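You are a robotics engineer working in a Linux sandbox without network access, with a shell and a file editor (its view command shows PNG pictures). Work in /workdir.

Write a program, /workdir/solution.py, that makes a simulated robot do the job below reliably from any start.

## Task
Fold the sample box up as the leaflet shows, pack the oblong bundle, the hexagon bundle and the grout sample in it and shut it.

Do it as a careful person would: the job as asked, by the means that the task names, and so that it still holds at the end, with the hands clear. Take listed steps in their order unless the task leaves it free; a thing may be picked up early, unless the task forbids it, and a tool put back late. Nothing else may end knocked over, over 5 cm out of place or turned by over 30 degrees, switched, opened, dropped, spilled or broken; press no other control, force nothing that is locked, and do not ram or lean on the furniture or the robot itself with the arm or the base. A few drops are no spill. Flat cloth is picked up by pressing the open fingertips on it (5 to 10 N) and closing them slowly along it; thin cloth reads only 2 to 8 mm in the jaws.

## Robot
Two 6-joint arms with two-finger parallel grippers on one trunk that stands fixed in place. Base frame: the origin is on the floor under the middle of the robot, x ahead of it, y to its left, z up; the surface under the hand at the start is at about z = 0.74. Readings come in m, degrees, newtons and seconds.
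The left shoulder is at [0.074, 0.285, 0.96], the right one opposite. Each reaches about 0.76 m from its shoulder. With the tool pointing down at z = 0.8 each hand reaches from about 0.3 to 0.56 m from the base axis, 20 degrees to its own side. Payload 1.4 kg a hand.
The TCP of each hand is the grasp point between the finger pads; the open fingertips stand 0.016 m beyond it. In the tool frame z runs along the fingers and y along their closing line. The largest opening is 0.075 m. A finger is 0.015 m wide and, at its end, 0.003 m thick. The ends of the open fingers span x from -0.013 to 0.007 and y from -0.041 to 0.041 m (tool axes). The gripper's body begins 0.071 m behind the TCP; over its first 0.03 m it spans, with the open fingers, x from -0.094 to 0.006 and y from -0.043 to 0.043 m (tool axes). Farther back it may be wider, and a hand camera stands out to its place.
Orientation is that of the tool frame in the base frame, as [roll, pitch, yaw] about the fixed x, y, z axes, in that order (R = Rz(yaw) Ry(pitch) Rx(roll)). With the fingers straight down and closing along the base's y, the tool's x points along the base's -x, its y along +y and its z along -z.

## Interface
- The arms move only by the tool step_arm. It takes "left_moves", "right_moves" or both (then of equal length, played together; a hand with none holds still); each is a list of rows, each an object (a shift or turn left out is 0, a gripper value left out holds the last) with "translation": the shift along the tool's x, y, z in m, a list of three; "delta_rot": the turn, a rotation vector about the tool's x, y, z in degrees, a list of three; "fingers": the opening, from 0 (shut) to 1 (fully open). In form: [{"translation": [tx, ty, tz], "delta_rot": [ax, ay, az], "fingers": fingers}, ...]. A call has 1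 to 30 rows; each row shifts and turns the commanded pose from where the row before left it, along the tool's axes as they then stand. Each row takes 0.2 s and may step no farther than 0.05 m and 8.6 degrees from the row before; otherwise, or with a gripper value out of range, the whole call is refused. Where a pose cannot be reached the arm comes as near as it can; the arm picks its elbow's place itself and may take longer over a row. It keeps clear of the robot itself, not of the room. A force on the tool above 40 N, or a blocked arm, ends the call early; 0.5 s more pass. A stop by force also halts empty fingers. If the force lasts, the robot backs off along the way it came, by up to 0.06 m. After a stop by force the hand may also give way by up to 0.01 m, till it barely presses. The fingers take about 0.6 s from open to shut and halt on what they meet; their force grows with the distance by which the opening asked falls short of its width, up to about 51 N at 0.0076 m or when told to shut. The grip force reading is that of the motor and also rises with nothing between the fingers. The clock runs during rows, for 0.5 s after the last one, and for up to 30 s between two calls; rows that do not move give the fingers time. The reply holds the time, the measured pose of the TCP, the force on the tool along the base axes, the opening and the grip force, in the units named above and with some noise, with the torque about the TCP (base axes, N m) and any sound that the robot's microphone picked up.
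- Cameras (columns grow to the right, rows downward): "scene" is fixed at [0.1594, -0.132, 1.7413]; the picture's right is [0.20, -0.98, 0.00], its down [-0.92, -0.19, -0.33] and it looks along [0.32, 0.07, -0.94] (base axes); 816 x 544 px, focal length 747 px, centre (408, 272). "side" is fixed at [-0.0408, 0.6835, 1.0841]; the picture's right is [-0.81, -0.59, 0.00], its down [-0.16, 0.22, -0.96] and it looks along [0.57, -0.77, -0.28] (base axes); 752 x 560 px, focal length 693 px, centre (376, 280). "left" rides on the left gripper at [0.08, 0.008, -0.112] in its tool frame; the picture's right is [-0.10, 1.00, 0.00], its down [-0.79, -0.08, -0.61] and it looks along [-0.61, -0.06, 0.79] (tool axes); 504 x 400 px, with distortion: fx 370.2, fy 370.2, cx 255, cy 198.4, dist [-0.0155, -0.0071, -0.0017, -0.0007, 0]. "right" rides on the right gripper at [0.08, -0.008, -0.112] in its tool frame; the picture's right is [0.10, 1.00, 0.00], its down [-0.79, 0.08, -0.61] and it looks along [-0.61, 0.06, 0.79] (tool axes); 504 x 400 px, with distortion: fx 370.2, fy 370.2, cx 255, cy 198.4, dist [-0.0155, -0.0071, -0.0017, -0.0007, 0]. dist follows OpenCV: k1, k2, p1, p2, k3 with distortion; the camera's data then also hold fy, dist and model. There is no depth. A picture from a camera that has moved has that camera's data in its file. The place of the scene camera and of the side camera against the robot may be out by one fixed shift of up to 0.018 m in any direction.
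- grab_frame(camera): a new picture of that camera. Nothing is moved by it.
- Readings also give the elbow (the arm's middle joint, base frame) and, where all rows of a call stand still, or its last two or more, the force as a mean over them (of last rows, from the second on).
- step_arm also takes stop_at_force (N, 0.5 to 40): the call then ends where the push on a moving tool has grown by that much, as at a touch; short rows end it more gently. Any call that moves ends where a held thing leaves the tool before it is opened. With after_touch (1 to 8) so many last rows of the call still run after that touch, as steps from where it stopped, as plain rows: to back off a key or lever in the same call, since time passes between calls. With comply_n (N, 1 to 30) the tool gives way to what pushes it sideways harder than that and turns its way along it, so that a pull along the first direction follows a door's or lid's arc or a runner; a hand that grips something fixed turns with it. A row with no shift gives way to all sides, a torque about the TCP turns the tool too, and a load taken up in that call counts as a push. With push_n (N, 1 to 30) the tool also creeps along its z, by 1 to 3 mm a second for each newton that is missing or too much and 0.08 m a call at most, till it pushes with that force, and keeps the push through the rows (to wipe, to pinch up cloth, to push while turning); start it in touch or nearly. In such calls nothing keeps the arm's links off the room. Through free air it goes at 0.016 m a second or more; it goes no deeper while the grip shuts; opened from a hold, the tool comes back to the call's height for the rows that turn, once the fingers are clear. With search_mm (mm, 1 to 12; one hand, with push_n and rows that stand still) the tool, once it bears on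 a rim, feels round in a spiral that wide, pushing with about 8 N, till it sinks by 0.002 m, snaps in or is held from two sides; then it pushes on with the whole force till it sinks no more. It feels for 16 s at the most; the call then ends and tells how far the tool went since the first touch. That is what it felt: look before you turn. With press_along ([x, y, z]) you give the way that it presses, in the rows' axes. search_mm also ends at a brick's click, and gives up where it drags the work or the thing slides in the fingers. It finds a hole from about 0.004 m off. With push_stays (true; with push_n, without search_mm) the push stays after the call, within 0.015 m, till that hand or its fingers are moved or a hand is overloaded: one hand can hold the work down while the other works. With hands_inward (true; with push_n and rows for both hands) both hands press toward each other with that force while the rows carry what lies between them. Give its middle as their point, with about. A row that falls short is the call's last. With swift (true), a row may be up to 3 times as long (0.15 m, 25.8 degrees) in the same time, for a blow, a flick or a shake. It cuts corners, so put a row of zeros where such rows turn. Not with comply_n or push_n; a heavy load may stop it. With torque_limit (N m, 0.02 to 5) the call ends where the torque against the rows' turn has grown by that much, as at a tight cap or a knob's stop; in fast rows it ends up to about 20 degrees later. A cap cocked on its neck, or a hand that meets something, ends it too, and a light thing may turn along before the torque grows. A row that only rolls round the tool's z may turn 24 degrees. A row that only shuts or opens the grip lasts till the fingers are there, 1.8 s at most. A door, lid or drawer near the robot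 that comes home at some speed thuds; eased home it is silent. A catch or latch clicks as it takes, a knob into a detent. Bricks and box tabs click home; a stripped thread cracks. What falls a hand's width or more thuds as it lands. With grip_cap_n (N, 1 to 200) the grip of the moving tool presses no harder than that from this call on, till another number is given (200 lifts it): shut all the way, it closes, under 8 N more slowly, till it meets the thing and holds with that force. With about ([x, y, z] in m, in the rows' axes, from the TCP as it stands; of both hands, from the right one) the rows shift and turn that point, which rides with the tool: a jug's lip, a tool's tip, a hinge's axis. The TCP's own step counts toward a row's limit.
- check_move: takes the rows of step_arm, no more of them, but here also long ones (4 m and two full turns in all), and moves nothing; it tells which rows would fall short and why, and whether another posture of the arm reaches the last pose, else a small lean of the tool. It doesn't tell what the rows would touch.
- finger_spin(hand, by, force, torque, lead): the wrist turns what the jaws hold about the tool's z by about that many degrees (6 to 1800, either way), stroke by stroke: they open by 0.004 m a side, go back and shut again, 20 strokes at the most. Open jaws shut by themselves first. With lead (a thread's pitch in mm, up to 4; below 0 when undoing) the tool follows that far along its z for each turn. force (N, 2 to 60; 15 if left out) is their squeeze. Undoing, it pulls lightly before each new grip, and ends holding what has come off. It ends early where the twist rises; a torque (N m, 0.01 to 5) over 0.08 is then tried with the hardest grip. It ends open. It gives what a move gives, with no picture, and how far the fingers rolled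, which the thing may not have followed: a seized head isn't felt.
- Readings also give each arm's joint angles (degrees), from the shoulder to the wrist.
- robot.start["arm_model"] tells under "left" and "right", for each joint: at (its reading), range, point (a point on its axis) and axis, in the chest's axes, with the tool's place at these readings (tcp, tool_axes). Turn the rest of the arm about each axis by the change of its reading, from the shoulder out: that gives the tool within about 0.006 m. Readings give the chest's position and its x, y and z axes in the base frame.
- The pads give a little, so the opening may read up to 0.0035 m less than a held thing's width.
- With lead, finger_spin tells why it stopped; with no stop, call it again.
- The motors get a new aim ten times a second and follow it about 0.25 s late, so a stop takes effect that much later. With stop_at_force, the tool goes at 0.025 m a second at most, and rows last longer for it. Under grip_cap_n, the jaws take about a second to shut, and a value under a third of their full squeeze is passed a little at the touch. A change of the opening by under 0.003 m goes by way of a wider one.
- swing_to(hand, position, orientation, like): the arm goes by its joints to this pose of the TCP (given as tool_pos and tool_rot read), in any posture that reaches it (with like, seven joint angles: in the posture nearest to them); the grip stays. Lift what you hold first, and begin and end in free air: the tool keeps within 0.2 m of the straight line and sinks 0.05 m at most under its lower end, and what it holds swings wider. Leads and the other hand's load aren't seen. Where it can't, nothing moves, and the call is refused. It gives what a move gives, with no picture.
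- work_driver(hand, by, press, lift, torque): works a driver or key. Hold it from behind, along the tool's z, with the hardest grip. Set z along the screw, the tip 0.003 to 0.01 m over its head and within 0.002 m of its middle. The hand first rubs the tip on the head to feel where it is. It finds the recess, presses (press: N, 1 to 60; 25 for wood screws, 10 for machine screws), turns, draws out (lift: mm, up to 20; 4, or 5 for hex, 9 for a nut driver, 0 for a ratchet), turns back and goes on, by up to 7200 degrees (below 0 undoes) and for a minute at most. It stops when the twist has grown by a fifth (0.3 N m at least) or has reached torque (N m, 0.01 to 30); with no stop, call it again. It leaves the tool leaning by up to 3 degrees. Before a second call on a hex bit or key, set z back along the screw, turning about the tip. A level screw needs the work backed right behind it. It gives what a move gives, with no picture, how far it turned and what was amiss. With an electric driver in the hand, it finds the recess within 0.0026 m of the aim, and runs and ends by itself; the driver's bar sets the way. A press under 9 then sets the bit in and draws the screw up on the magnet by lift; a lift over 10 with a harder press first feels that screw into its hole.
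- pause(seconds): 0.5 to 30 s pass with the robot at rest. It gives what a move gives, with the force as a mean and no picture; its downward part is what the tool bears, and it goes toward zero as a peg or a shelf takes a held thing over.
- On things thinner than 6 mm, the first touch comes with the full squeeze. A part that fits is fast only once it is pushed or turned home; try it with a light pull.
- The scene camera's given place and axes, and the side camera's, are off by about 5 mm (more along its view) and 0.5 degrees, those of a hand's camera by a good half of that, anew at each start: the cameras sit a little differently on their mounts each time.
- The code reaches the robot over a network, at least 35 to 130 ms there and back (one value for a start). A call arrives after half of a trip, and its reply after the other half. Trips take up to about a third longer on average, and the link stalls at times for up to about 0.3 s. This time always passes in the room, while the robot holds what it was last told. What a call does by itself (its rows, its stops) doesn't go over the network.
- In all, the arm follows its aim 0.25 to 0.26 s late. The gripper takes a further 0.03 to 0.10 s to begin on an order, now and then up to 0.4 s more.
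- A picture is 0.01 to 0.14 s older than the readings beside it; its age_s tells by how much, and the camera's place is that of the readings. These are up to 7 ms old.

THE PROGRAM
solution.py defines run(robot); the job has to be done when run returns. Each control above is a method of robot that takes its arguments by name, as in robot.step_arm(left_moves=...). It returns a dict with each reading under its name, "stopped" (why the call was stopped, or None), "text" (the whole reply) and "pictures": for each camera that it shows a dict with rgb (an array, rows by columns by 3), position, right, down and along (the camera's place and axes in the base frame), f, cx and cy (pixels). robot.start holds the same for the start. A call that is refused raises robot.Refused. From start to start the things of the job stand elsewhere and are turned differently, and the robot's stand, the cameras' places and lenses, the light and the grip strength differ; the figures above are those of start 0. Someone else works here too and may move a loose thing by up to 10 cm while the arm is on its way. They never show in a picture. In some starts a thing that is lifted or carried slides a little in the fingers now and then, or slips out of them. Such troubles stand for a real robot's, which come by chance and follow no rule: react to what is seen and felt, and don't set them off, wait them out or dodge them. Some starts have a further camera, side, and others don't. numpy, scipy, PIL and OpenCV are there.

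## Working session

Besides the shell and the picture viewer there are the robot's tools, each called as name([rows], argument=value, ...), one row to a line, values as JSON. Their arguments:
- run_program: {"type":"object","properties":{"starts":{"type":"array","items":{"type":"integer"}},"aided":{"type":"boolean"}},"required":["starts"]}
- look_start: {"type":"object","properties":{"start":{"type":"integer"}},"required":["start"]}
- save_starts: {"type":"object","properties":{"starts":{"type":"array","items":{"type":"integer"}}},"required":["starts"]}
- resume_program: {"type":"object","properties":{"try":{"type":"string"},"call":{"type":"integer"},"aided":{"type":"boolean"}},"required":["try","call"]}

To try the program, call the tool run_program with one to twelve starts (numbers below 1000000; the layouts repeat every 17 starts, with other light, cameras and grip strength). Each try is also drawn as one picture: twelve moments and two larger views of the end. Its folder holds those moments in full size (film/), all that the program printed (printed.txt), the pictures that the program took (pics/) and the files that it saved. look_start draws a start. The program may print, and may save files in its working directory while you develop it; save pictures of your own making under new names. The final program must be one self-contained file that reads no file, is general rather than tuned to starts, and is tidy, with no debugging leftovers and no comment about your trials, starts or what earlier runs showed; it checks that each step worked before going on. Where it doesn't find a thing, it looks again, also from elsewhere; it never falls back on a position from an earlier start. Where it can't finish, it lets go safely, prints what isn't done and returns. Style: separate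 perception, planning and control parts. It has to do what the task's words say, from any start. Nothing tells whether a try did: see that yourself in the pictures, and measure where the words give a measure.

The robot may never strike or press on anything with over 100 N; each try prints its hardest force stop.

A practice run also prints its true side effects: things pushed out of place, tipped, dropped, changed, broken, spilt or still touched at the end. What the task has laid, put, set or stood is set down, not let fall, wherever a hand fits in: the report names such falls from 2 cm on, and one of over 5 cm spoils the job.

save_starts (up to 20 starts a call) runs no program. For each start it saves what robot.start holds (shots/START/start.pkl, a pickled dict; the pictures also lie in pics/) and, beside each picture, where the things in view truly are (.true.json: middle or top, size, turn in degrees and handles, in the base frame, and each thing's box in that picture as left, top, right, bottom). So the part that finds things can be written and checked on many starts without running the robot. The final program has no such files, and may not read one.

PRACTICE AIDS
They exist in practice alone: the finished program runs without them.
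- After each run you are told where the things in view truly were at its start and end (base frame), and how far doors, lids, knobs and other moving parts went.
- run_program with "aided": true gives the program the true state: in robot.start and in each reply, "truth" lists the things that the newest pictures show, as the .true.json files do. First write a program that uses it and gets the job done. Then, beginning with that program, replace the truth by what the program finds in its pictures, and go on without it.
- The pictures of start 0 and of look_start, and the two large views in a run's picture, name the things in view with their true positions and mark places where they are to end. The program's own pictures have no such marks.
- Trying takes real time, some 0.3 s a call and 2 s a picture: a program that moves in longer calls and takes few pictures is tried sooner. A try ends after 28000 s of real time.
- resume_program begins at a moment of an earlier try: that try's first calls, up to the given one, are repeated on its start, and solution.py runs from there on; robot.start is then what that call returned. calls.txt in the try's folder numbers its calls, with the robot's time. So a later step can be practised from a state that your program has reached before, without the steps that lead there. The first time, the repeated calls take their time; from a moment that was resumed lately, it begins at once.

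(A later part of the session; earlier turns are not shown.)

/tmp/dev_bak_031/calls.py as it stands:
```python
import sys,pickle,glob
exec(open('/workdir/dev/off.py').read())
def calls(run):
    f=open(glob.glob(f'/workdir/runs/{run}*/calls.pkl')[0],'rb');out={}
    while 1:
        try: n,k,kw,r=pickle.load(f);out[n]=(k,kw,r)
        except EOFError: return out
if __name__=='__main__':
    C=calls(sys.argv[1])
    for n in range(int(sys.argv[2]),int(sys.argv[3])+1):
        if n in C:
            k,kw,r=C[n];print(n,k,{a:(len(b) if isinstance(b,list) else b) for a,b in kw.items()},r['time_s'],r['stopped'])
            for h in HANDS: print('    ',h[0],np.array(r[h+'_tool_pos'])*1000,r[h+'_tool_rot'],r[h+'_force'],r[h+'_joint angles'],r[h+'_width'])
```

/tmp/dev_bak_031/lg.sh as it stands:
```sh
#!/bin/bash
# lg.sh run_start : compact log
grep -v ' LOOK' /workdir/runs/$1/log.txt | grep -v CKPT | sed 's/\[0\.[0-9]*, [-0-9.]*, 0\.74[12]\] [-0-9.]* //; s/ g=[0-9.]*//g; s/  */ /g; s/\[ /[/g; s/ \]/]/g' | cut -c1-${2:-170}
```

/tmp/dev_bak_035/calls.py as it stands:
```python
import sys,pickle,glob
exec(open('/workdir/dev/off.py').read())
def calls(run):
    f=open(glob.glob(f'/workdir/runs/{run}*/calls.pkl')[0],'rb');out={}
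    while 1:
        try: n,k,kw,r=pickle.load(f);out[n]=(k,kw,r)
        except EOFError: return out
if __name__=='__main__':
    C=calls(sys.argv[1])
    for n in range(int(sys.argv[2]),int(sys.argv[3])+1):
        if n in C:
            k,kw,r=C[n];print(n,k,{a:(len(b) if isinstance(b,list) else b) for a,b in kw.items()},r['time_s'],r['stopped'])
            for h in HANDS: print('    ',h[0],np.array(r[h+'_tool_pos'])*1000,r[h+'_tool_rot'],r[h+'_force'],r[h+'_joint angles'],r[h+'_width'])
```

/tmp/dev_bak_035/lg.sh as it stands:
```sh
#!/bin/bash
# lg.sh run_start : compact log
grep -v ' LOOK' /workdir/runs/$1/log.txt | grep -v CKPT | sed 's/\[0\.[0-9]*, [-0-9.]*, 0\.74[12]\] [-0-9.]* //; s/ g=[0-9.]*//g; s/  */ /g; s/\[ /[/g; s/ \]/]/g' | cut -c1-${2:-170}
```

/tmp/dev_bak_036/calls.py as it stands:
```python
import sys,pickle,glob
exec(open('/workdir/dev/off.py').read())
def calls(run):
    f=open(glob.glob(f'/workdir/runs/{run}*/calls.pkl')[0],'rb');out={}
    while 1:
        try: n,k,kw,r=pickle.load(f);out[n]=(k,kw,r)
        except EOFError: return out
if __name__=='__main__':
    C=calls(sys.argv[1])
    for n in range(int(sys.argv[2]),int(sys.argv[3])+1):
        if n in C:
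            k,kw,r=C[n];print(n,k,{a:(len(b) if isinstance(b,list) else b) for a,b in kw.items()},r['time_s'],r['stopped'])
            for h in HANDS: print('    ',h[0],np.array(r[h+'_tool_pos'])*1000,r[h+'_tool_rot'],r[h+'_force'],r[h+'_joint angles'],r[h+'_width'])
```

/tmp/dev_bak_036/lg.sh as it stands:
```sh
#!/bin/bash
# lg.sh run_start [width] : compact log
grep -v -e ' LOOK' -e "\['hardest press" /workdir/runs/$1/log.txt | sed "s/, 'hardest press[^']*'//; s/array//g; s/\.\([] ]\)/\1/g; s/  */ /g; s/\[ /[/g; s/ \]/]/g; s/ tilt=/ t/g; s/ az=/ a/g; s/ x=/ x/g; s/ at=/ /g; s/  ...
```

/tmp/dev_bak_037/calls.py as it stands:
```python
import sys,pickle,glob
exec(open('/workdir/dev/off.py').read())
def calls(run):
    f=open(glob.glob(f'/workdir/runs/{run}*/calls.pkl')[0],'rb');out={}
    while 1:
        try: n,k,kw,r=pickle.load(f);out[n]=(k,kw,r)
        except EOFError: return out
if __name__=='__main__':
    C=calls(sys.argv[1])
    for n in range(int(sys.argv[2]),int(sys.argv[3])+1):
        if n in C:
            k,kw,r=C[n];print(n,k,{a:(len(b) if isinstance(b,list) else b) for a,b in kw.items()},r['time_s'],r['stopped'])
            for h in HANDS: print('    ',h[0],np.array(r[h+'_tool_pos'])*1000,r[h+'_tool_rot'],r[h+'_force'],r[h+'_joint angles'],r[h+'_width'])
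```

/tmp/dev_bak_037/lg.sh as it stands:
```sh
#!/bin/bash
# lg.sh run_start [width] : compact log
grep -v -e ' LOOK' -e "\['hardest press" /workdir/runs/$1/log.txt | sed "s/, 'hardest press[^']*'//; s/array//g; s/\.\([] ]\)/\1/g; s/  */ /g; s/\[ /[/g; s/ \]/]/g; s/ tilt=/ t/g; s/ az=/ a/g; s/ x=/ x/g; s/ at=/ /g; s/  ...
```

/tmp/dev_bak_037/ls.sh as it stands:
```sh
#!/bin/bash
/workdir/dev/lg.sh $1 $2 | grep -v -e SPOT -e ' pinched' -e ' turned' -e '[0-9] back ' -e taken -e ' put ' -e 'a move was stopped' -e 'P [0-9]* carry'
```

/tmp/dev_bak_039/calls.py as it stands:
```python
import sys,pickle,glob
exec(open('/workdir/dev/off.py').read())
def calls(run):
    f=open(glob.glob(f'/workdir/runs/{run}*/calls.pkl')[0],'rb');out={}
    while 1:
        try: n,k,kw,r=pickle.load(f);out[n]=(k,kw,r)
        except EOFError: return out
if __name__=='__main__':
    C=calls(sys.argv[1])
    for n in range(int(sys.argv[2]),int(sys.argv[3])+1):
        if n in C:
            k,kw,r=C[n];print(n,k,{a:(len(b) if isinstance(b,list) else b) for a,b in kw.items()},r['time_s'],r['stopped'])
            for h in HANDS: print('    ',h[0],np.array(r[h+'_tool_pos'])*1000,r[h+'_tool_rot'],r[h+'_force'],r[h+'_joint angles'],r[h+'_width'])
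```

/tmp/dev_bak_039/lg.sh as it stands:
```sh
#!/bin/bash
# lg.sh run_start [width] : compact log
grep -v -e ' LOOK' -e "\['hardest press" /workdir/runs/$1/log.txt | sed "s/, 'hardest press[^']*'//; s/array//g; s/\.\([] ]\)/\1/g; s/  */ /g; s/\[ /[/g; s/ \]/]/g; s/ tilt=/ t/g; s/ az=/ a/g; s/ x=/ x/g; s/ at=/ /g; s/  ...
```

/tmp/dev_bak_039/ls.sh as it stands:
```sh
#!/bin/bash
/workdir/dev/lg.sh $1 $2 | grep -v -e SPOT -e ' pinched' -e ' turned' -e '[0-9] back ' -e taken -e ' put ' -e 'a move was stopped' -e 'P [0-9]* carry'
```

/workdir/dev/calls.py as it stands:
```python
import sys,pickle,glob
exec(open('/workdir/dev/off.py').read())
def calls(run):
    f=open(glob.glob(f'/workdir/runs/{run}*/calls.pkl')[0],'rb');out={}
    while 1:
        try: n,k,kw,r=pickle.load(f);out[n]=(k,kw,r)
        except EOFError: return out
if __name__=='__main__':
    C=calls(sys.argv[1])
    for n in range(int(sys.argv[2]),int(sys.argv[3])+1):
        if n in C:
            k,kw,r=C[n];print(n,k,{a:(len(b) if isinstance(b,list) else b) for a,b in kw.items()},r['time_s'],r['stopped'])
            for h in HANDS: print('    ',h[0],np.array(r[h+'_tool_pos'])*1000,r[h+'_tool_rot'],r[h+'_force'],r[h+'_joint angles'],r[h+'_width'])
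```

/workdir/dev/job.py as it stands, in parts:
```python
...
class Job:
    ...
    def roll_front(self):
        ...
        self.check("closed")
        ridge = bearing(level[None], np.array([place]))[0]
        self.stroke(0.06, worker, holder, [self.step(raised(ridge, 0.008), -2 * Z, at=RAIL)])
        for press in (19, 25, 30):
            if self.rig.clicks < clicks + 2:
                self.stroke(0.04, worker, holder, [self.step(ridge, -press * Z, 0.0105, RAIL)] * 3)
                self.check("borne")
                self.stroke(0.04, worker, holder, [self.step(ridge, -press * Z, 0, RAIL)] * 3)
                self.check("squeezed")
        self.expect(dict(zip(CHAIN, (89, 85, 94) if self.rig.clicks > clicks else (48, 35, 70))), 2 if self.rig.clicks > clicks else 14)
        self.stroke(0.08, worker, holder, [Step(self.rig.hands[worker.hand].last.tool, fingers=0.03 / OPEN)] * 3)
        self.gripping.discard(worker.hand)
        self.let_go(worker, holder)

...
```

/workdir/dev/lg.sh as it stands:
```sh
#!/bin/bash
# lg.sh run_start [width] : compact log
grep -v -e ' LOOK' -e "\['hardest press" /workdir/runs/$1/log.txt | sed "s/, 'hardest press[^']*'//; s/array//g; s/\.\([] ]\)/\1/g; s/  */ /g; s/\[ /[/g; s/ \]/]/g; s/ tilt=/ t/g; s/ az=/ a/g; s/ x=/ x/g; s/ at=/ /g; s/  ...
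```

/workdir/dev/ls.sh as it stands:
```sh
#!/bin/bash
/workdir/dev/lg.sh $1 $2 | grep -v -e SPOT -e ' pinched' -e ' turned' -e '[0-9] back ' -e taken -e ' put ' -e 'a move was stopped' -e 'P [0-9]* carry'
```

```bash
cd /workdir; grep -E "^(77[0-9]|78[0-9]|80[0-9]|81[0-9]) LOOK|PLAN (772|8[01])" runs/040_start1/log.txt | cut -c1-60,110-200; ls runs/040_start1 | grep -E '^o(77|78|80|81)'; python3 dev/calls.py 040_start1 773 783 | grep -v '^     r' | cut -c1-120
```

```text
770 LOOK right ok [431.5 -73.   -0.4] ([0.435, -0.073], -1.0 flap=61/61 near=91/91 nfe=90/90 nbe=88 nw=103/103 far=89/89 ffe=90/90 fbe=88/88 fw=96
771 LOOK scene ok [430.8 -73.4  -0.5] ([0.435, -0.073], -1.0 flap=61/61 near=91/91 nfe=90/90 nbe=88 nw=103/103 far=89/89 ffe=90/90 fbe=88/88 fw=96
772 LOOK scene ok [430.7 -73.5  -0.5] ([0.435, -0.073], -1.0 flap=61/61 near=91/91 nfe=90/90 nbe=88 nw=103/103 far=89/89 ffe=90/90 fbe=88/88 fw=96
PLAN 772 back 1.49 l c=1.14 at=-50.0 tilt=16 az=90 x=-137 | 
775 LOOK left NO [430.7 -73.5  -0.5] ([0.435, -0.074], -1.0,p=61/61 near=91/91 nfe=90/90 nbe=88/88 nw=103/103 far=89/89 ffe=90/90 fbe=88 fw=96
776 LOOK right ok [430.7 -73.4  -0.4] ([0.435, -0.074], -1.0ap=61/61 near=91/91 nfe=90/90 nbe=88/88 nw=103/103 far=89/89 ffe=90/90 fbe=88 fw=96
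777 LOOK scene NO [430.7 -73.4  -0.4] ([0.435, -0.074], -1.0ap=61/61 near=91/91 nfe=90/90 nbe=88/88 nw=103/103 far=89/89 ffe=90/90 fbe=88 fw=96
811 LOOK left ok [431.3 -72.5  -0.9] ([0.435, -0.073], -1.0,=-3/-3 flap=58/58 near=91/91 nfe=90/90 nbe=88/88 nw=103/103 far=89 ffe=90/90 fbe=88 fw=96/9
812 LOOK right ok [430.3 -73.3  -1. ] ([0.435, -0.073], -1.0d=-3/-3 flap=58/58 near=91/91 nfe=90/90 nbe=88/88 nw=103/103 far=89 ffe=90/90 fbe=88 fw=96/
813 LOOK scene ok [430.7 -73.9  -0.9] ([0.435, -0.073], -1.0d=-3/-3 flap=58/58 near=91/91 nfe=90/90 nbe=88/88 nw=103/103 far=89 ffe=90/90 fbe=88 fw=96/
PLAN 813 back 0.52 l c=0.37 at=0.0 tilt=16 az=112 x=-115 | r
816 LOOK left ok [430.7 -73.5  -0.9] ([0.435, -0.073], -1.0,=-3/-3 flap=58/58 near=91/91 nfe=90/90 nbe=88 nw=103/103 far=89/89 ffe=90/90 fbe=88 fw=96/9
817 LOOK right ok [430.6 -73.7  -0.9] ([0.435, -0.073], -1.0d=-3/-3 flap=58/58 near=91/91 nfe=90/90 nbe=88 nw=103/103 far=89/89 ffe=90/90 fbe=88 fw=96/
818 LOOK scene ok [430.6 -73.8  -0.9] ([0.435, -0.073], -1.0d=-3/-3 flap=58/58 near=91/91 nfe=90/90 nbe=88 nw=103/103 far=89/89 ffe=90/90 fbe=88 fw=96/
o770_right.jpg
o771_scene.jpg
o772_scene.jpg
o775_left.jpg
o776_right.jpg
o777_scene.jpg
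o811_left.jpg
o812_right.jpg
o813_scene.jpg
o816_left.jpg
o817_right.jpg
o818_scene.jpg
773 step_arm {'left_moves': 5, 'grip_cap_n': 200} 1158.6 None
     l [422.6 191.  892.6] [-166.3, 7.2, -157.3] [0.2, -0.1, -1.2] [9.8, 21.4, 0.0, 99.7, 45.5, 82.3, 32.5] 0.0
774 step_arm {'right_moves': 10, 'grip_cap_n': 200} 1161.2 None
     l [422.9 191.  892.8] [-166.3, 7.3, -157.3] [-0.6, -0.3, -0.6] [9.8, 21.4, 0.0, 99.6, 45.5, 82.3, 32.5] 0.0
780 step_arm {'left_moves': 14, 'right_moves': 14} 1169.3 None
     l [ 280.7  175.4 1101.8] [-146.2, -68.5, -111.4] [0.8, 0.2, 0.5] [-13.2, -18.3, 0.0, 127.8, 67.0, 17.7, 81.3] 0.0
```

```bash
cd /workdir; sed -n '/PLAN 749/,/PLAN 813/p' runs/040_start1/log.txt | grep -v LOOK | cut -c1-200; python3 dev/calls.py 040_start1 764 786 | cut -c1-110
```

```text
PLAN 749 lid lift 0.75 l c=0.26 at=[-45. 308.   0.] tilt=39 az=136 x=-166 | r c=0.07 at=[ 40. -20.   3.] tilt=12 az=120 x=120
  CHECK 760 pinched  2 l: w=2.6 miss=[-1. -1.  0.] r: w=0.3 miss=[ 3. -4.  3.]
  CHECK 763 lifted back=49 flap=57 lid=13 2 r: w=0.3 miss=[ 4. -7.  3.]
DONE the back wall 772 t=1146 front=89 top=88 inner=90 back=17 flap=61 near=90 nfe=89 nbe=87 nw=102 far=89 ffe=89 fbe=88 fw=96
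PLAN 772 back 1.49 l c=1.14 at=-50.0 tilt=16 az=90 x=-137 | r c=0.35 at=[-50. -42.   3.] tilt=0 az=-180 x=180
  CHECK 806 over back=10 2 r: w=0.3 miss=[ 4. -4.  2.]
PLAN 813 back 0.52 l c=0.37 at=0.0 tilt=16 az=112 x=-115 | r c=0.15 at=[  0. -30.   3.] tilt=12 az=-150 x=179
764 step_arm {'left_moves': 1, 'right_moves': 1} 1141.9 None
     l [426.3  72.1 941.5] [-165.9, 7.0, -156.9] [-4.9, 3.5, -1.8] [26.0, 27.8, 0.0, 79.4, 57.6, 86.0, 48.7] 0
     r [427.1 -87.  759.9] [170.3, 10.6, 177.4] [-0.4, 0.3, 12.2] [25.9, 43.4, 0.0, 97.1, 25.6, 86.5, 28.1] 0.
765 step_arm {'left_moves': 1, 'right_moves': 1} 1142.8 None
     l [426.2  60.1 943.8] [-165.9, 7.1, -156.9] [-4.2, 1.1, -1.8] [27.4, 29.0, 0.0, 77.2, 58.5, 86.4, 50.1] 0
     r [427.  -86.9 759.9] [170.3, 10.6, 177.4] [-1.4, 0.8, 13.0] [26.0, 43.4, 0.0, 97.1, 25.6, 86.5, 28.1] 0.
766 step_arm {'left_moves': 1, 'right_moves': 1} 1143.5 None
     l [426.3  48.3 946.3] [-165.9, 7.4, -157.0] [0.3, -1.1, 0.9] [28.9, 30.1, 0.0, 74.8, 59.5, 87.0, 51.4] 0.
     r [427.5 -86.9 760.1] [170.2, 10.7, 177.4] [1.7, 1.6, 13.3] [25.9, 43.4, 0.0, 97.1, 25.5, 86.5, 28.1] 0.0
767 step_arm {'left_moves': 1, 'right_moves': 1} 1144.3 None
     l [424.7  35.1 947.7] [-165.9, 7.4, -157.0] [-2.1, 1.3, -0.2] [30.6, 31.3, 0.0, 72.6, 60.3, 87.4, 53.0] 0
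     r [427.4 -86.9 760. ] [170.2, 10.7, 177.3] [1.0, 1.9, 13.6] [25.9, 43.4, 0.0, 97.1, 25.5, 86.5, 28.1] 0.0
768 step_arm {'left_moves': 1, 'right_moves': 1} 1145.1 None
     l [425.1  34.7 947.9] [-165.9, 7.3, -157.1] [-2.3, 1.2, -1.8] [30.6, 31.5, 0.0, 72.4, 60.4, 87.4, 53.0] 0
     r [427.4 -86.9 760. ] [170.2, 10.7, 177.3] [1.5, 0.7, 13.2] [25.9, 43.4, 0.0, 97.1, 25.5, 86.5, 28.1] 0.0
771 pause {'seconds': 8} 1153.9 None
     l [425.2  34.5 947.8] [-165.8, 7.4, -157.1] [-1.5, -0.1, -0.7] [30.6, 31.5, 0.0, 72.3, 60.5, 87.4, 53.0] 
     r [427.4 -87.  760. ] [170.2, 10.7, 177.3] [1.3, 1.1, 13.6] [25.9, 43.4, 0.0, 97.1, 25.5, 86.5, 28.1] 0.0
772 step_arm {'left_moves': 12, 'right_moves': 12} 1157.0 None
     l [425.4 190.8 865.7] [-166.4, 7.0, -157.2] [-1.1, -0.5, 0.6] [9.7, 24.2, 0.0, 102.3, 40.4, 82.2, 32.5] 0
     r [427.4 -87.1 760. ] [170.2, 10.7, 177.3] [1.4, 1.1, 14.2] [25.9, 43.4, 0.0, 97.1, 25.5, 86.5, 28.1] 0.0
773 step_arm {'left_moves': 5, 'grip_cap_n': 200} 1158.6 None
     l [422.6 191.  892.6] [-166.3, 7.2, -157.3] [0.2, -0.1, -1.2] [9.8, 21.4, 0.0, 99.7, 45.5, 82.3, 32.5] 0.
     r [427.3 -87.1 760. ] [170.2, 10.7, 177.3] [-0.3, 0.7, 14.3] [25.9, 43.4, 0.0, 97.1, 25.5, 86.5, 28.1] 0.
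774 step_arm {'right_moves': 10, 'grip_cap_n': 200} 1161.2 None
     l [422.9 191.  892.8] [-166.3, 7.3, -157.3] [-0.6, -0.3, -0.6] [9.8, 21.4, 0.0, 99.6, 45.5, 82.3, 32.5] 0
     r [427.6 -88.5 843.2] [169.9, 10.7, 177.1] [1.3, 0.5, -0.4] [25.6, 34.1, 0.0, 91.7, 40.0, 86.1, 28.0] 0.0
780 step_arm {'left_moves': 14, 'right_moves': 14} 1169.3 None
     l [ 280.7  175.4 1101.8] [-146.2, -68.5, -111.4] [0.8, 0.2, 0.5] [-13.2, -18.3, 0.0, 127.8, 67.0, 17.7, 8
     r [ 549.9 -236.3  820.9] [176.0, 6.1, 117.3] [-6.4, -1.5, -0.6] [4.1, 55.3, 0.0, 59.0, 59.6, 94.0, 66.3] 
785 step_arm {'right_moves': 3} 1173.1 None
     l [ 280.6  175.4 1101.6] [-146.3, -68.5, -111.3] [0.7, -0.5, -0.5] [-13.3, -18.3, 0.0, 127.9, 67.0, 17.8,
     r [ 543.7 -245.3  790.2] [175.9, 6.2, 119.9] [0.7, 0.1, 1.1] [3.1, 55.6, 0.0, 65.5, 52.4, 93.7, 62.8] 0.0
786 step_arm {'right_moves': 3} 1174.3 None
     l [ 280.6  175.4 1101.6] [-146.3, -68.5, -111.3] [0.5, 0.9, 1.0] [-13.3, -18.3, 0.0, 127.9, 67.1, 17.8, 8
     r [ 543.5 -246.9  764.9] [176.3, 6.1, 119.9] [-1.7, -0.4, 1.6] [3.0, 58.2, 0.0, 66.5, 49.2, 93.7, 62.7] 0
```

```bash
cd /workdir; cat dev/calls.py dev/mont.py; python3 dev/mont.py 040_start1 3 500 o775 o776 o811 o812 o816 o817
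```

```text
import sys,pickle,glob
exec(open('/workdir/dev/off.py').read())
def calls(run):
    f=open(glob.glob(f'/workdir/runs/{run}*/calls.pkl')[0],'rb');out={}
    while 1:
        try: n,k,kw,r=pickle.load(f);out[n]=(k,kw,r)
        except EOFError: return out
if __name__=='__main__':
    C=calls(sys.argv[1])
    for n in range(int(sys.argv[2]),int(sys.argv[3])+1):
        if n in C:
            k,kw,r=C[n];print(n,k,{a:(len(b) if isinstance(b,list) else b) for a,b in kw.items()},r['time_s'],r['stopped'])
            for h in HANDS: print('    ',h[0],np.array(r[h+'_tool_pos'])*1000,r[h+'_tool_rot'],r[h+'_force'],r[h+'_joint angles'],r[h+'_width'])
import sys,glob
from PIL import Image,ImageDraw
# mont.py run cols width name...
run=glob.glob('/workdir/runs/'+(sys.argv[1] if '_' in sys.argv[1] else '%03d_*'%int(sys.argv[1])))[0];cols=int(sys.argv[2]);w=int(sys.argv[3])
fs=[]
for n in sys.argv[4:]: fs+=sorted(glob.glob(f'{run}/pics/{n}*.png')+glob.glob(f'{run}/{n}*.png')+glob.glob(f'{run}/{n}*.jpg'))
h=int(w*.78);M=Image.new('RGB',(cols*w,-(-len(fs)//cols)*h))
for i,f in enumerate(fs):
    im=Image.open(f).convert('RGB');k=min(w/im.width,h/im.height);im=im.resize((int(im.width*k),int(im.height*k)),Image.LANCZOS);ImageDraw.Draw(im).text((3,3),f.split('/')[-1],fill=(255,255,0));M.paste(im,(i%cols*w,i//cols*h))
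M.save('/tmp/m.png')
```

View /tmp/m.png

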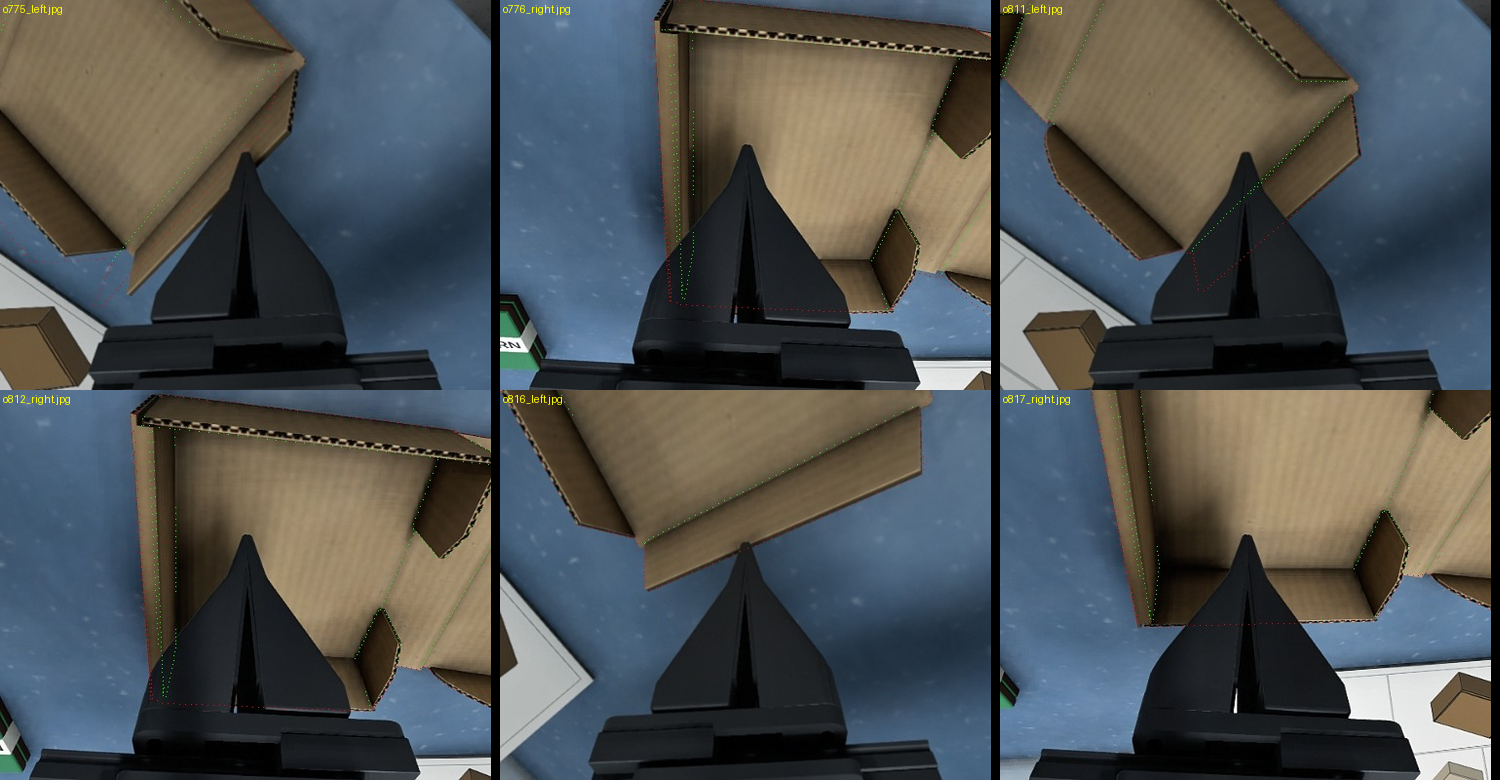

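```bash
cd /workdir; sed -i "s/{run}\*\/calls/{run}\/calls/" dev/calls.py; for d in runs/039_* runs/040_*; do n=${d#runs/}; dev/ls.sh $n 200 | sed -n '/^P [0-9]* roll/,/DONE the inner\|REFIND/p' | awk '/^P .* roll/{c++} c==1' | grep -v -e tucked -e DONE -e REFIND -e '^P [0-9]* slide' | sed -E 's/ l: w=[^r]*r:/ /; s/(far|near|ffe|nfe|fbe|nbe)=[0-9]* //g; s/front=//; s/inner=//; s/top=//; s/^ [0-9]* //; s/ >> [0-9]* //; s/stopped in row//; s/\(right hand\)//; s/squeezed/SQ/; s/borne/B/; s/closed/C/; s/^P [0-9]* roll [0-9.]* //; s/\| l .*//' | tr '\n' ';' | sed "s/^/$n /" | cut -c1-420; echo; done
```

```text
039_start0 r 0.28 -40.0 t22 a-87 x-180 ;[' 2 : the held thing left the tool'];C 90 121 55 0  w=10.7 [1 1 -4];B 90 108 70 0  w=10.8 [1 2 -11];SQ 90 108 72 0  w=8.5 [1 2 -11];['heard: click, click'];B 90 91 89 2  w=10.9 [5 3 -5];SQ 90 90 90 2  w=8.7 [5 4 -5];

039_start11 r 0.33 -40.0 t22 a-87 x-180 ;C 89 64 96 0  w=19.4 [2 -6 -6];B 89 94 76 0  w=14.3 [4 -4 -14];SQ 90 108 70 0  w=10.0 [5 -2 -14];[' 2 : FORCE at 40 N'];B 90 108 70 0  w=10.8 [7 1 -3];SQ 90 109 72 0  w=8.7 [7 1 -3];['heard: click, click', ' 3 : the arm was blocked (hand on something outside)'];

039_start15 r 0.37 -40.0 t22 a-87 x-180 ;[' 1 : the held thing left the tool'];[' 2 : the held thing left the tool'];C 90 123 52 0  w=11.3 [1 -2 -2];B 90 109 69 0  w=10.8 [2 -2 -10];SQ 90 109 71 0  w=8.6 [2 -1 -9];['heard: click, click'];B 90 91 89 2  w=10.8 [5 0 -4];SQ 90 91 90 2  w=8.9 [5 1 -4];

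039_start3 r 0.36 -40.0 t22 a-87 x-180 ;[' 2 : the held thing left the tool'];C 89 67 94 0  w=19.2 [-1 -5 -5];B 89 100 73 0  w=12.8 [2 -1 -14];SQ 90 108 70 0  w=10.2 [2 -0 -15];[' 2 : FORCE at 40 N'];[' 4 : the held thing left the tool'];B 90 108 70 0  w=10.7 [9 2 -8];['heard: click, click'];SQ 90 100 81 2  w=8.8 [10 4 -7];

039_start47 r 0.42 -40.0 t22 a-87 x-180 ;C 89 66 94 0  w=19.2 [2 -6 -5];B 89 97 74 0  w=13.1 [3 -5 -12];SQ 90 108 70 0  w=10.1 [3 -4 -13];[' 2 : FORCE at 40 N'];B 90 108 70 0  w=10.6 [6 -2 -2];['heard: click, click'];SQ 90 99 81 2  w=8.7 [6 -1 -2];

039_start8 r 0.40 -40.0 t22 a-87 x-180 ;[' 2 : the held thing left the tool'];C 89 64 96 0  w=19.0 [2 -3 -7];B 89 97 74 0  w=13.1 [5 -0 -16];SQ 90 108 70 0  w=9.5 [5 1 -16];B 90 108 70 0  w=10.5 [5 1 -8];SQ 90 109 70 0  w=9.3 [5 2 -7];B 90 109 70 0  w=10.6 [6 3 -3];SQ 90 109 71 0  w=8.8 [6 3 -3];['heard: click, click'];


040_start0 r 0.33 -40.0 t22 a-87 x-180 ;C 89 66 94 0  w=19.9 [3 -5 -7];B 89 96 75 0  w=14.1 [6 -2 -18];SQ 89 103 71 0  w=11.8 [6 -1 -18];B 90 104 71 0  w=12.2 [8 -0 -14];SQ 90 109 70 0  w=10.0 [8 1 -13];[' 3 : the arm was blocked'];

040_start1 r 0.44 -40.0 t22 a-87 x-180 ;[' 1 : the held thing left the tool'];[' 4 : the held thing left the tool'];C 90 121 56 0  w=10.4 [1 0 -2];B 90 109 69 0  w=9.9 [3 0 -7];SQ 90 110 70 0  w=8.4 [3 1 -7];['heard: click, click'];B 90 91 90 2  w=10.6 [5 1 -4];SQ 90 90 90 2  w=8.3 [5 2 -4];

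040_start11 r 0.28 -40.0 t22 a-87 x-180 ;C 89 64 96 0  w=19.0 [0 -5 -7];B 89 91 78 0  w=14.6 [3 -3 -15];SQ 90 109 70 0  w=9.7 [3 -1 -15];[' 2 : FORCE at 40 N'];B 90 109 70 0  w=10.6 [5 1 -4];SQ 90 110 70 0  w=8.5 [5 2 -3];['heard: click, click'];B 90 86 94 2  w=10.4 [5 2 2];SQ 90 87 94 2  w=8.8 [5 2 3];

040_start7 r 0.60 -40.0 t22 a-87 x-180 ;C 89 67 94 0  w=19.5 [8 -5 -4];B 89 97 74 0  w=13.7 [10 -2 -12];SQ 89 102 72 0  w=11.9 [10 -1 -12];B 89 103 71 0  w=12.7 [12 -1 -9];SQ 90 108 70 0  w=11.1 [12 -1 -10];[' 3 : the arm was blocked'];

040_start8 r 0.39 -40.0 t22 a-87 x-180 ;[' 2 : the held thing left the tool'];[' 2 : the held thing left the tool'];C 89 65 95 0  w=19.4 [1 -7 -5];['heard: click, click', ' 2 : the held thing left the tool'];B 90 89 90 2  w=10.9 [-3 -2 -2];SQ 90 90 91 2  w=8.5 [-2 -1 -2];
```

```bash
cd /workdir; for s in 7 1; do echo == $s; dev/lg.sh 040_start$s 170 | grep -v -e SPOT -e ' pinched' -e ' turned' -e '[0-9] back ' -e taken -e ' put ' -e 'P [0-9]* carry' | sed -n '1,/DONE the front wall [0-9]/p' | sed -E 's/ l: w=0.[0-9]//; s/ r: w=0.[0-9]//; s/^(DONE .* t=[0-9]*).*/\1/' | cut -c1-125; done
```

```text
== 7
moving the samples aside: it is not where it was
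DONE moving the samples aside 85 t=99
P 85 lift near 0.17 l 0.17 [-74 55 3] t7 a106 x82 | -
 97 rolled 0 l: w=53.3 [7 -1 -0]
REFIND [450.1 130.2 -10] [0.442, 0.144, 0.741] -9.0
P 103 near 3.23 l 0.59 0.0 t8 a135 x-91 | r 1.30 [25 -55 3] t36 a-90 x-159
 119 over near=59 0 [-1 -2 -1] [7 1 6]
 >> 139 ['stopped in row 1 (right hand): the arm was blocked (hand on something outside)']
the near side: a move was stopped: stopped in row 1 (right hand): the arm was blocked (hand on something outside)
REFIND [448.7 132.6 -9.6] [0.474, 0.142, 0.742] -7.0
P 142 near 2.35 r 0.32 -55.0 t24 a-135 x-45 | l 0.13 [0 -25 3] t12 a90 x-90
 176 over near=145 nbe=-24 nfe=-24 0 [-4 -1 0] [11 11 4]
DONE the near side 183 t=247
P 183 slide [41 -1 30] 1 0.00 l 0.00 [-122 0 0] t2 a-180 x90 | -
REFIND [410 -10 30] [0.416, 0.007, 0.741] 30.0
P 198 lift far 1.14 l 1.14 [74 55 3] t7 a74 x98 | -
 210 rolled 0 l: w=58.6 [-3 -3 2]
P 216 far 1.50 l 0.86 55.0 t40 a68 x144 | r 0.62 [-25 60 3] t12 a-150 x-60
 231 over far=59 0 [-0 2 -1] [13 5 3]
 259 over far=143 fbe=-18 ffe=-18 0 [-10 7 -1] [12 5 2]
DONE the far side 266 t=379
P 266 lift front 0.30 r 0.30 [-15 -120 3] t7 a-164 x172 | -
 279 rolled 0 r: w=56.4 [9 2 7]
DONE the front wall's edge 286 t=412
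P 286 near front ear 150 lead 0 0.66 r 0.40 [-121 -116 0] t11 a114 x76 | l 0.07 [50 110 3] t12 a150 x-179
DONE the near front ear 307 t=455
P 307 slide [39 -1 10] 1 0.00 l 0.00 [-122 55 0] t2 a-180 x90 | -
P 320 far front ear 150 lead 22 1.47 r 0.91 [121 -116 0] t20 a-90 x-101 | l 0.07 [-50 110 3] t12 a120 x-150
DONE the far front ear 340 t=525
P 340 slide [39 2 0] 1 0.00 l 0.00 [-122 0 0] t4 a-180 x90 | -
P 353 near back ear 150 lead 44 1.34 l 0.24 [-121 116 0] t5 a125 x-121 | r 0.26 [50 -110 3] t12 a-90 x-151
DONE the near back ear 373 t=609
P 373 far back ear 150 lead 0 1.12 l 0.93 [121 116 0] t11 a62 x79 | r 0.07 [50 -110 3] t12 a-90 x151
DONE the far back ear 394 t=657
DONE the near front ear 395 t=657
DONE the far front ear 396 t=657
P 396 front 0.42 r 0.15 -15.0 t16 a-90 x114 | l 0.20 [-25 30 3] t0 a-180 x180
 421 over 0 [-8 5 -2]
P 426 front 0.39 r 0.17 15.0 t16 a-90 x114 | l 0.17 [0 30 3] t12 a180 x-149
 451 over 0 [-4 -1 -1]
P 456 front 0.40 r 0.16 -15.0 t16 a-67 x112 | l 0.23 [-25 30 3] t12 a120 x-179
 480 over front=70 inner=28 top=15 0 [-9 1 -1]
DONE the front wall 486 t=767
== 1
moving the samples aside: it is not between the fingers
 >> 12 ['stopped in row 1 (right hand): the held thing left the tool']
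DONE moving the samples aside 72 t=82
P 72 lift near 0.50 l 0.50 [-74 0 3] t7 a106 x82 | -
 86 rolled 0 l: w=47.6 [-4 2 11]
 95 rolled 0 l: w=58.0 [6 -1 8]
P 101 near 2.45 l 0.34 -55.0 t16 a158 x-92 | r 1.45 [0 -55 3] t45 a-60 x-109
 123 over near=67 0 [-4 0 -2] [4 2 5]
 149 over near=152 nbe=-46 nfe=-46 0 [8 -0 -0] [6 2 5]
P 155 near 2.10 l 0.29 -55.0 t24 a158 x-93 | r 1.46 [25 -55 3] t24 a-90 x-125
 171 over near=158 nbe=-69 nfe=-69 0 [3 -1 0] [4 2 4]
DONE the near side 178 t=240
P 178 slide [41 -1 30] 1 0.00 l 0.00 [-122 55 0] t5 a-0 x90 | -
P 189 lift far 0.90 l 0.90 [74 55 3] t7 a74 x98 | -
 202 rolled 0 l: w=55.5 [-0 -2 7]
P 208 far 1.49 l 0.39 55.0 t16 a45 x-135 | r 0.90 [-25 60 3] t24 a150 x-94
 >> 217 ['stopped in row 1 (left hand): FORCE at 40 N']
 226 over far=48 0 [-2 -1 1] [1 -4 3]
 250 over far=140 fbe=-11 ffe=-11 0 [-8 -0 -1] [0 -4 2]
DONE the far side 257 t=357
P 257 lift front 0.31 r 0.31 [-15 -120 3] t7 a-164 x172 | -
 270 rolled 0 r: w=48.4 [8 -9 10]
 281 rolled 0 r: w=56.0 [9 -2 6]
DONE the front wall's edge 288 t=401
P 288 near front ear 150 lead 22 1.09 r 0.15 [-121 -116 0] t14 a-94 x69 | l 0.07 [50 165 3] t12 a60 x179
 >> 305 ['right OOR: row 5 (row 5: joint 4 at its end (1 is at the shoulder); short by 0.015 m and 2.0 degrees)']
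DONE the near front ear 311 t=446
P 311 slide [39 -1 0] 1 0.00 l 0.00 [-122 55 0] t4 a-0 x90 | -
P 324 far front ear 150 lead 0 0.87 r 0.64 [121 -116 0] t21 a-72 x-91 | l 0.07 [-50 110 3] t12 a60 x-151
DONE the far front ear 342 t=510
P 342 slide [39 8 -0] 1 0.00 l 0.00 [-122 0 0] t2 a-0 x90 | -
P 353 near back ear 150 lead 44 1.58 l 0.33 [-121 116 0] t10 a77 x-92 | r 0.07 [50 -110 3] t12 a-90 x180
DONE the near back ear 370 t=580
P 370 far back ear 150 lead 0 1.07 l 0.92 [121 116 0] t12 a60 x90 | r 0.07 [0 -110 3] t12 a-90 x151
DONE the far back ear 388 t=621
DONE the near front ear 389 t=621
DONE the far front ear 390 t=621
P 390 front 0.45 r 0.17 -15.0 t16 a-90 x137 | l 0.23 [0 30 3] t0 a-180 x180
 413 over front=72 inner=35 top=11 0 [1 3 2]
DONE the front wall 419 t=655
```

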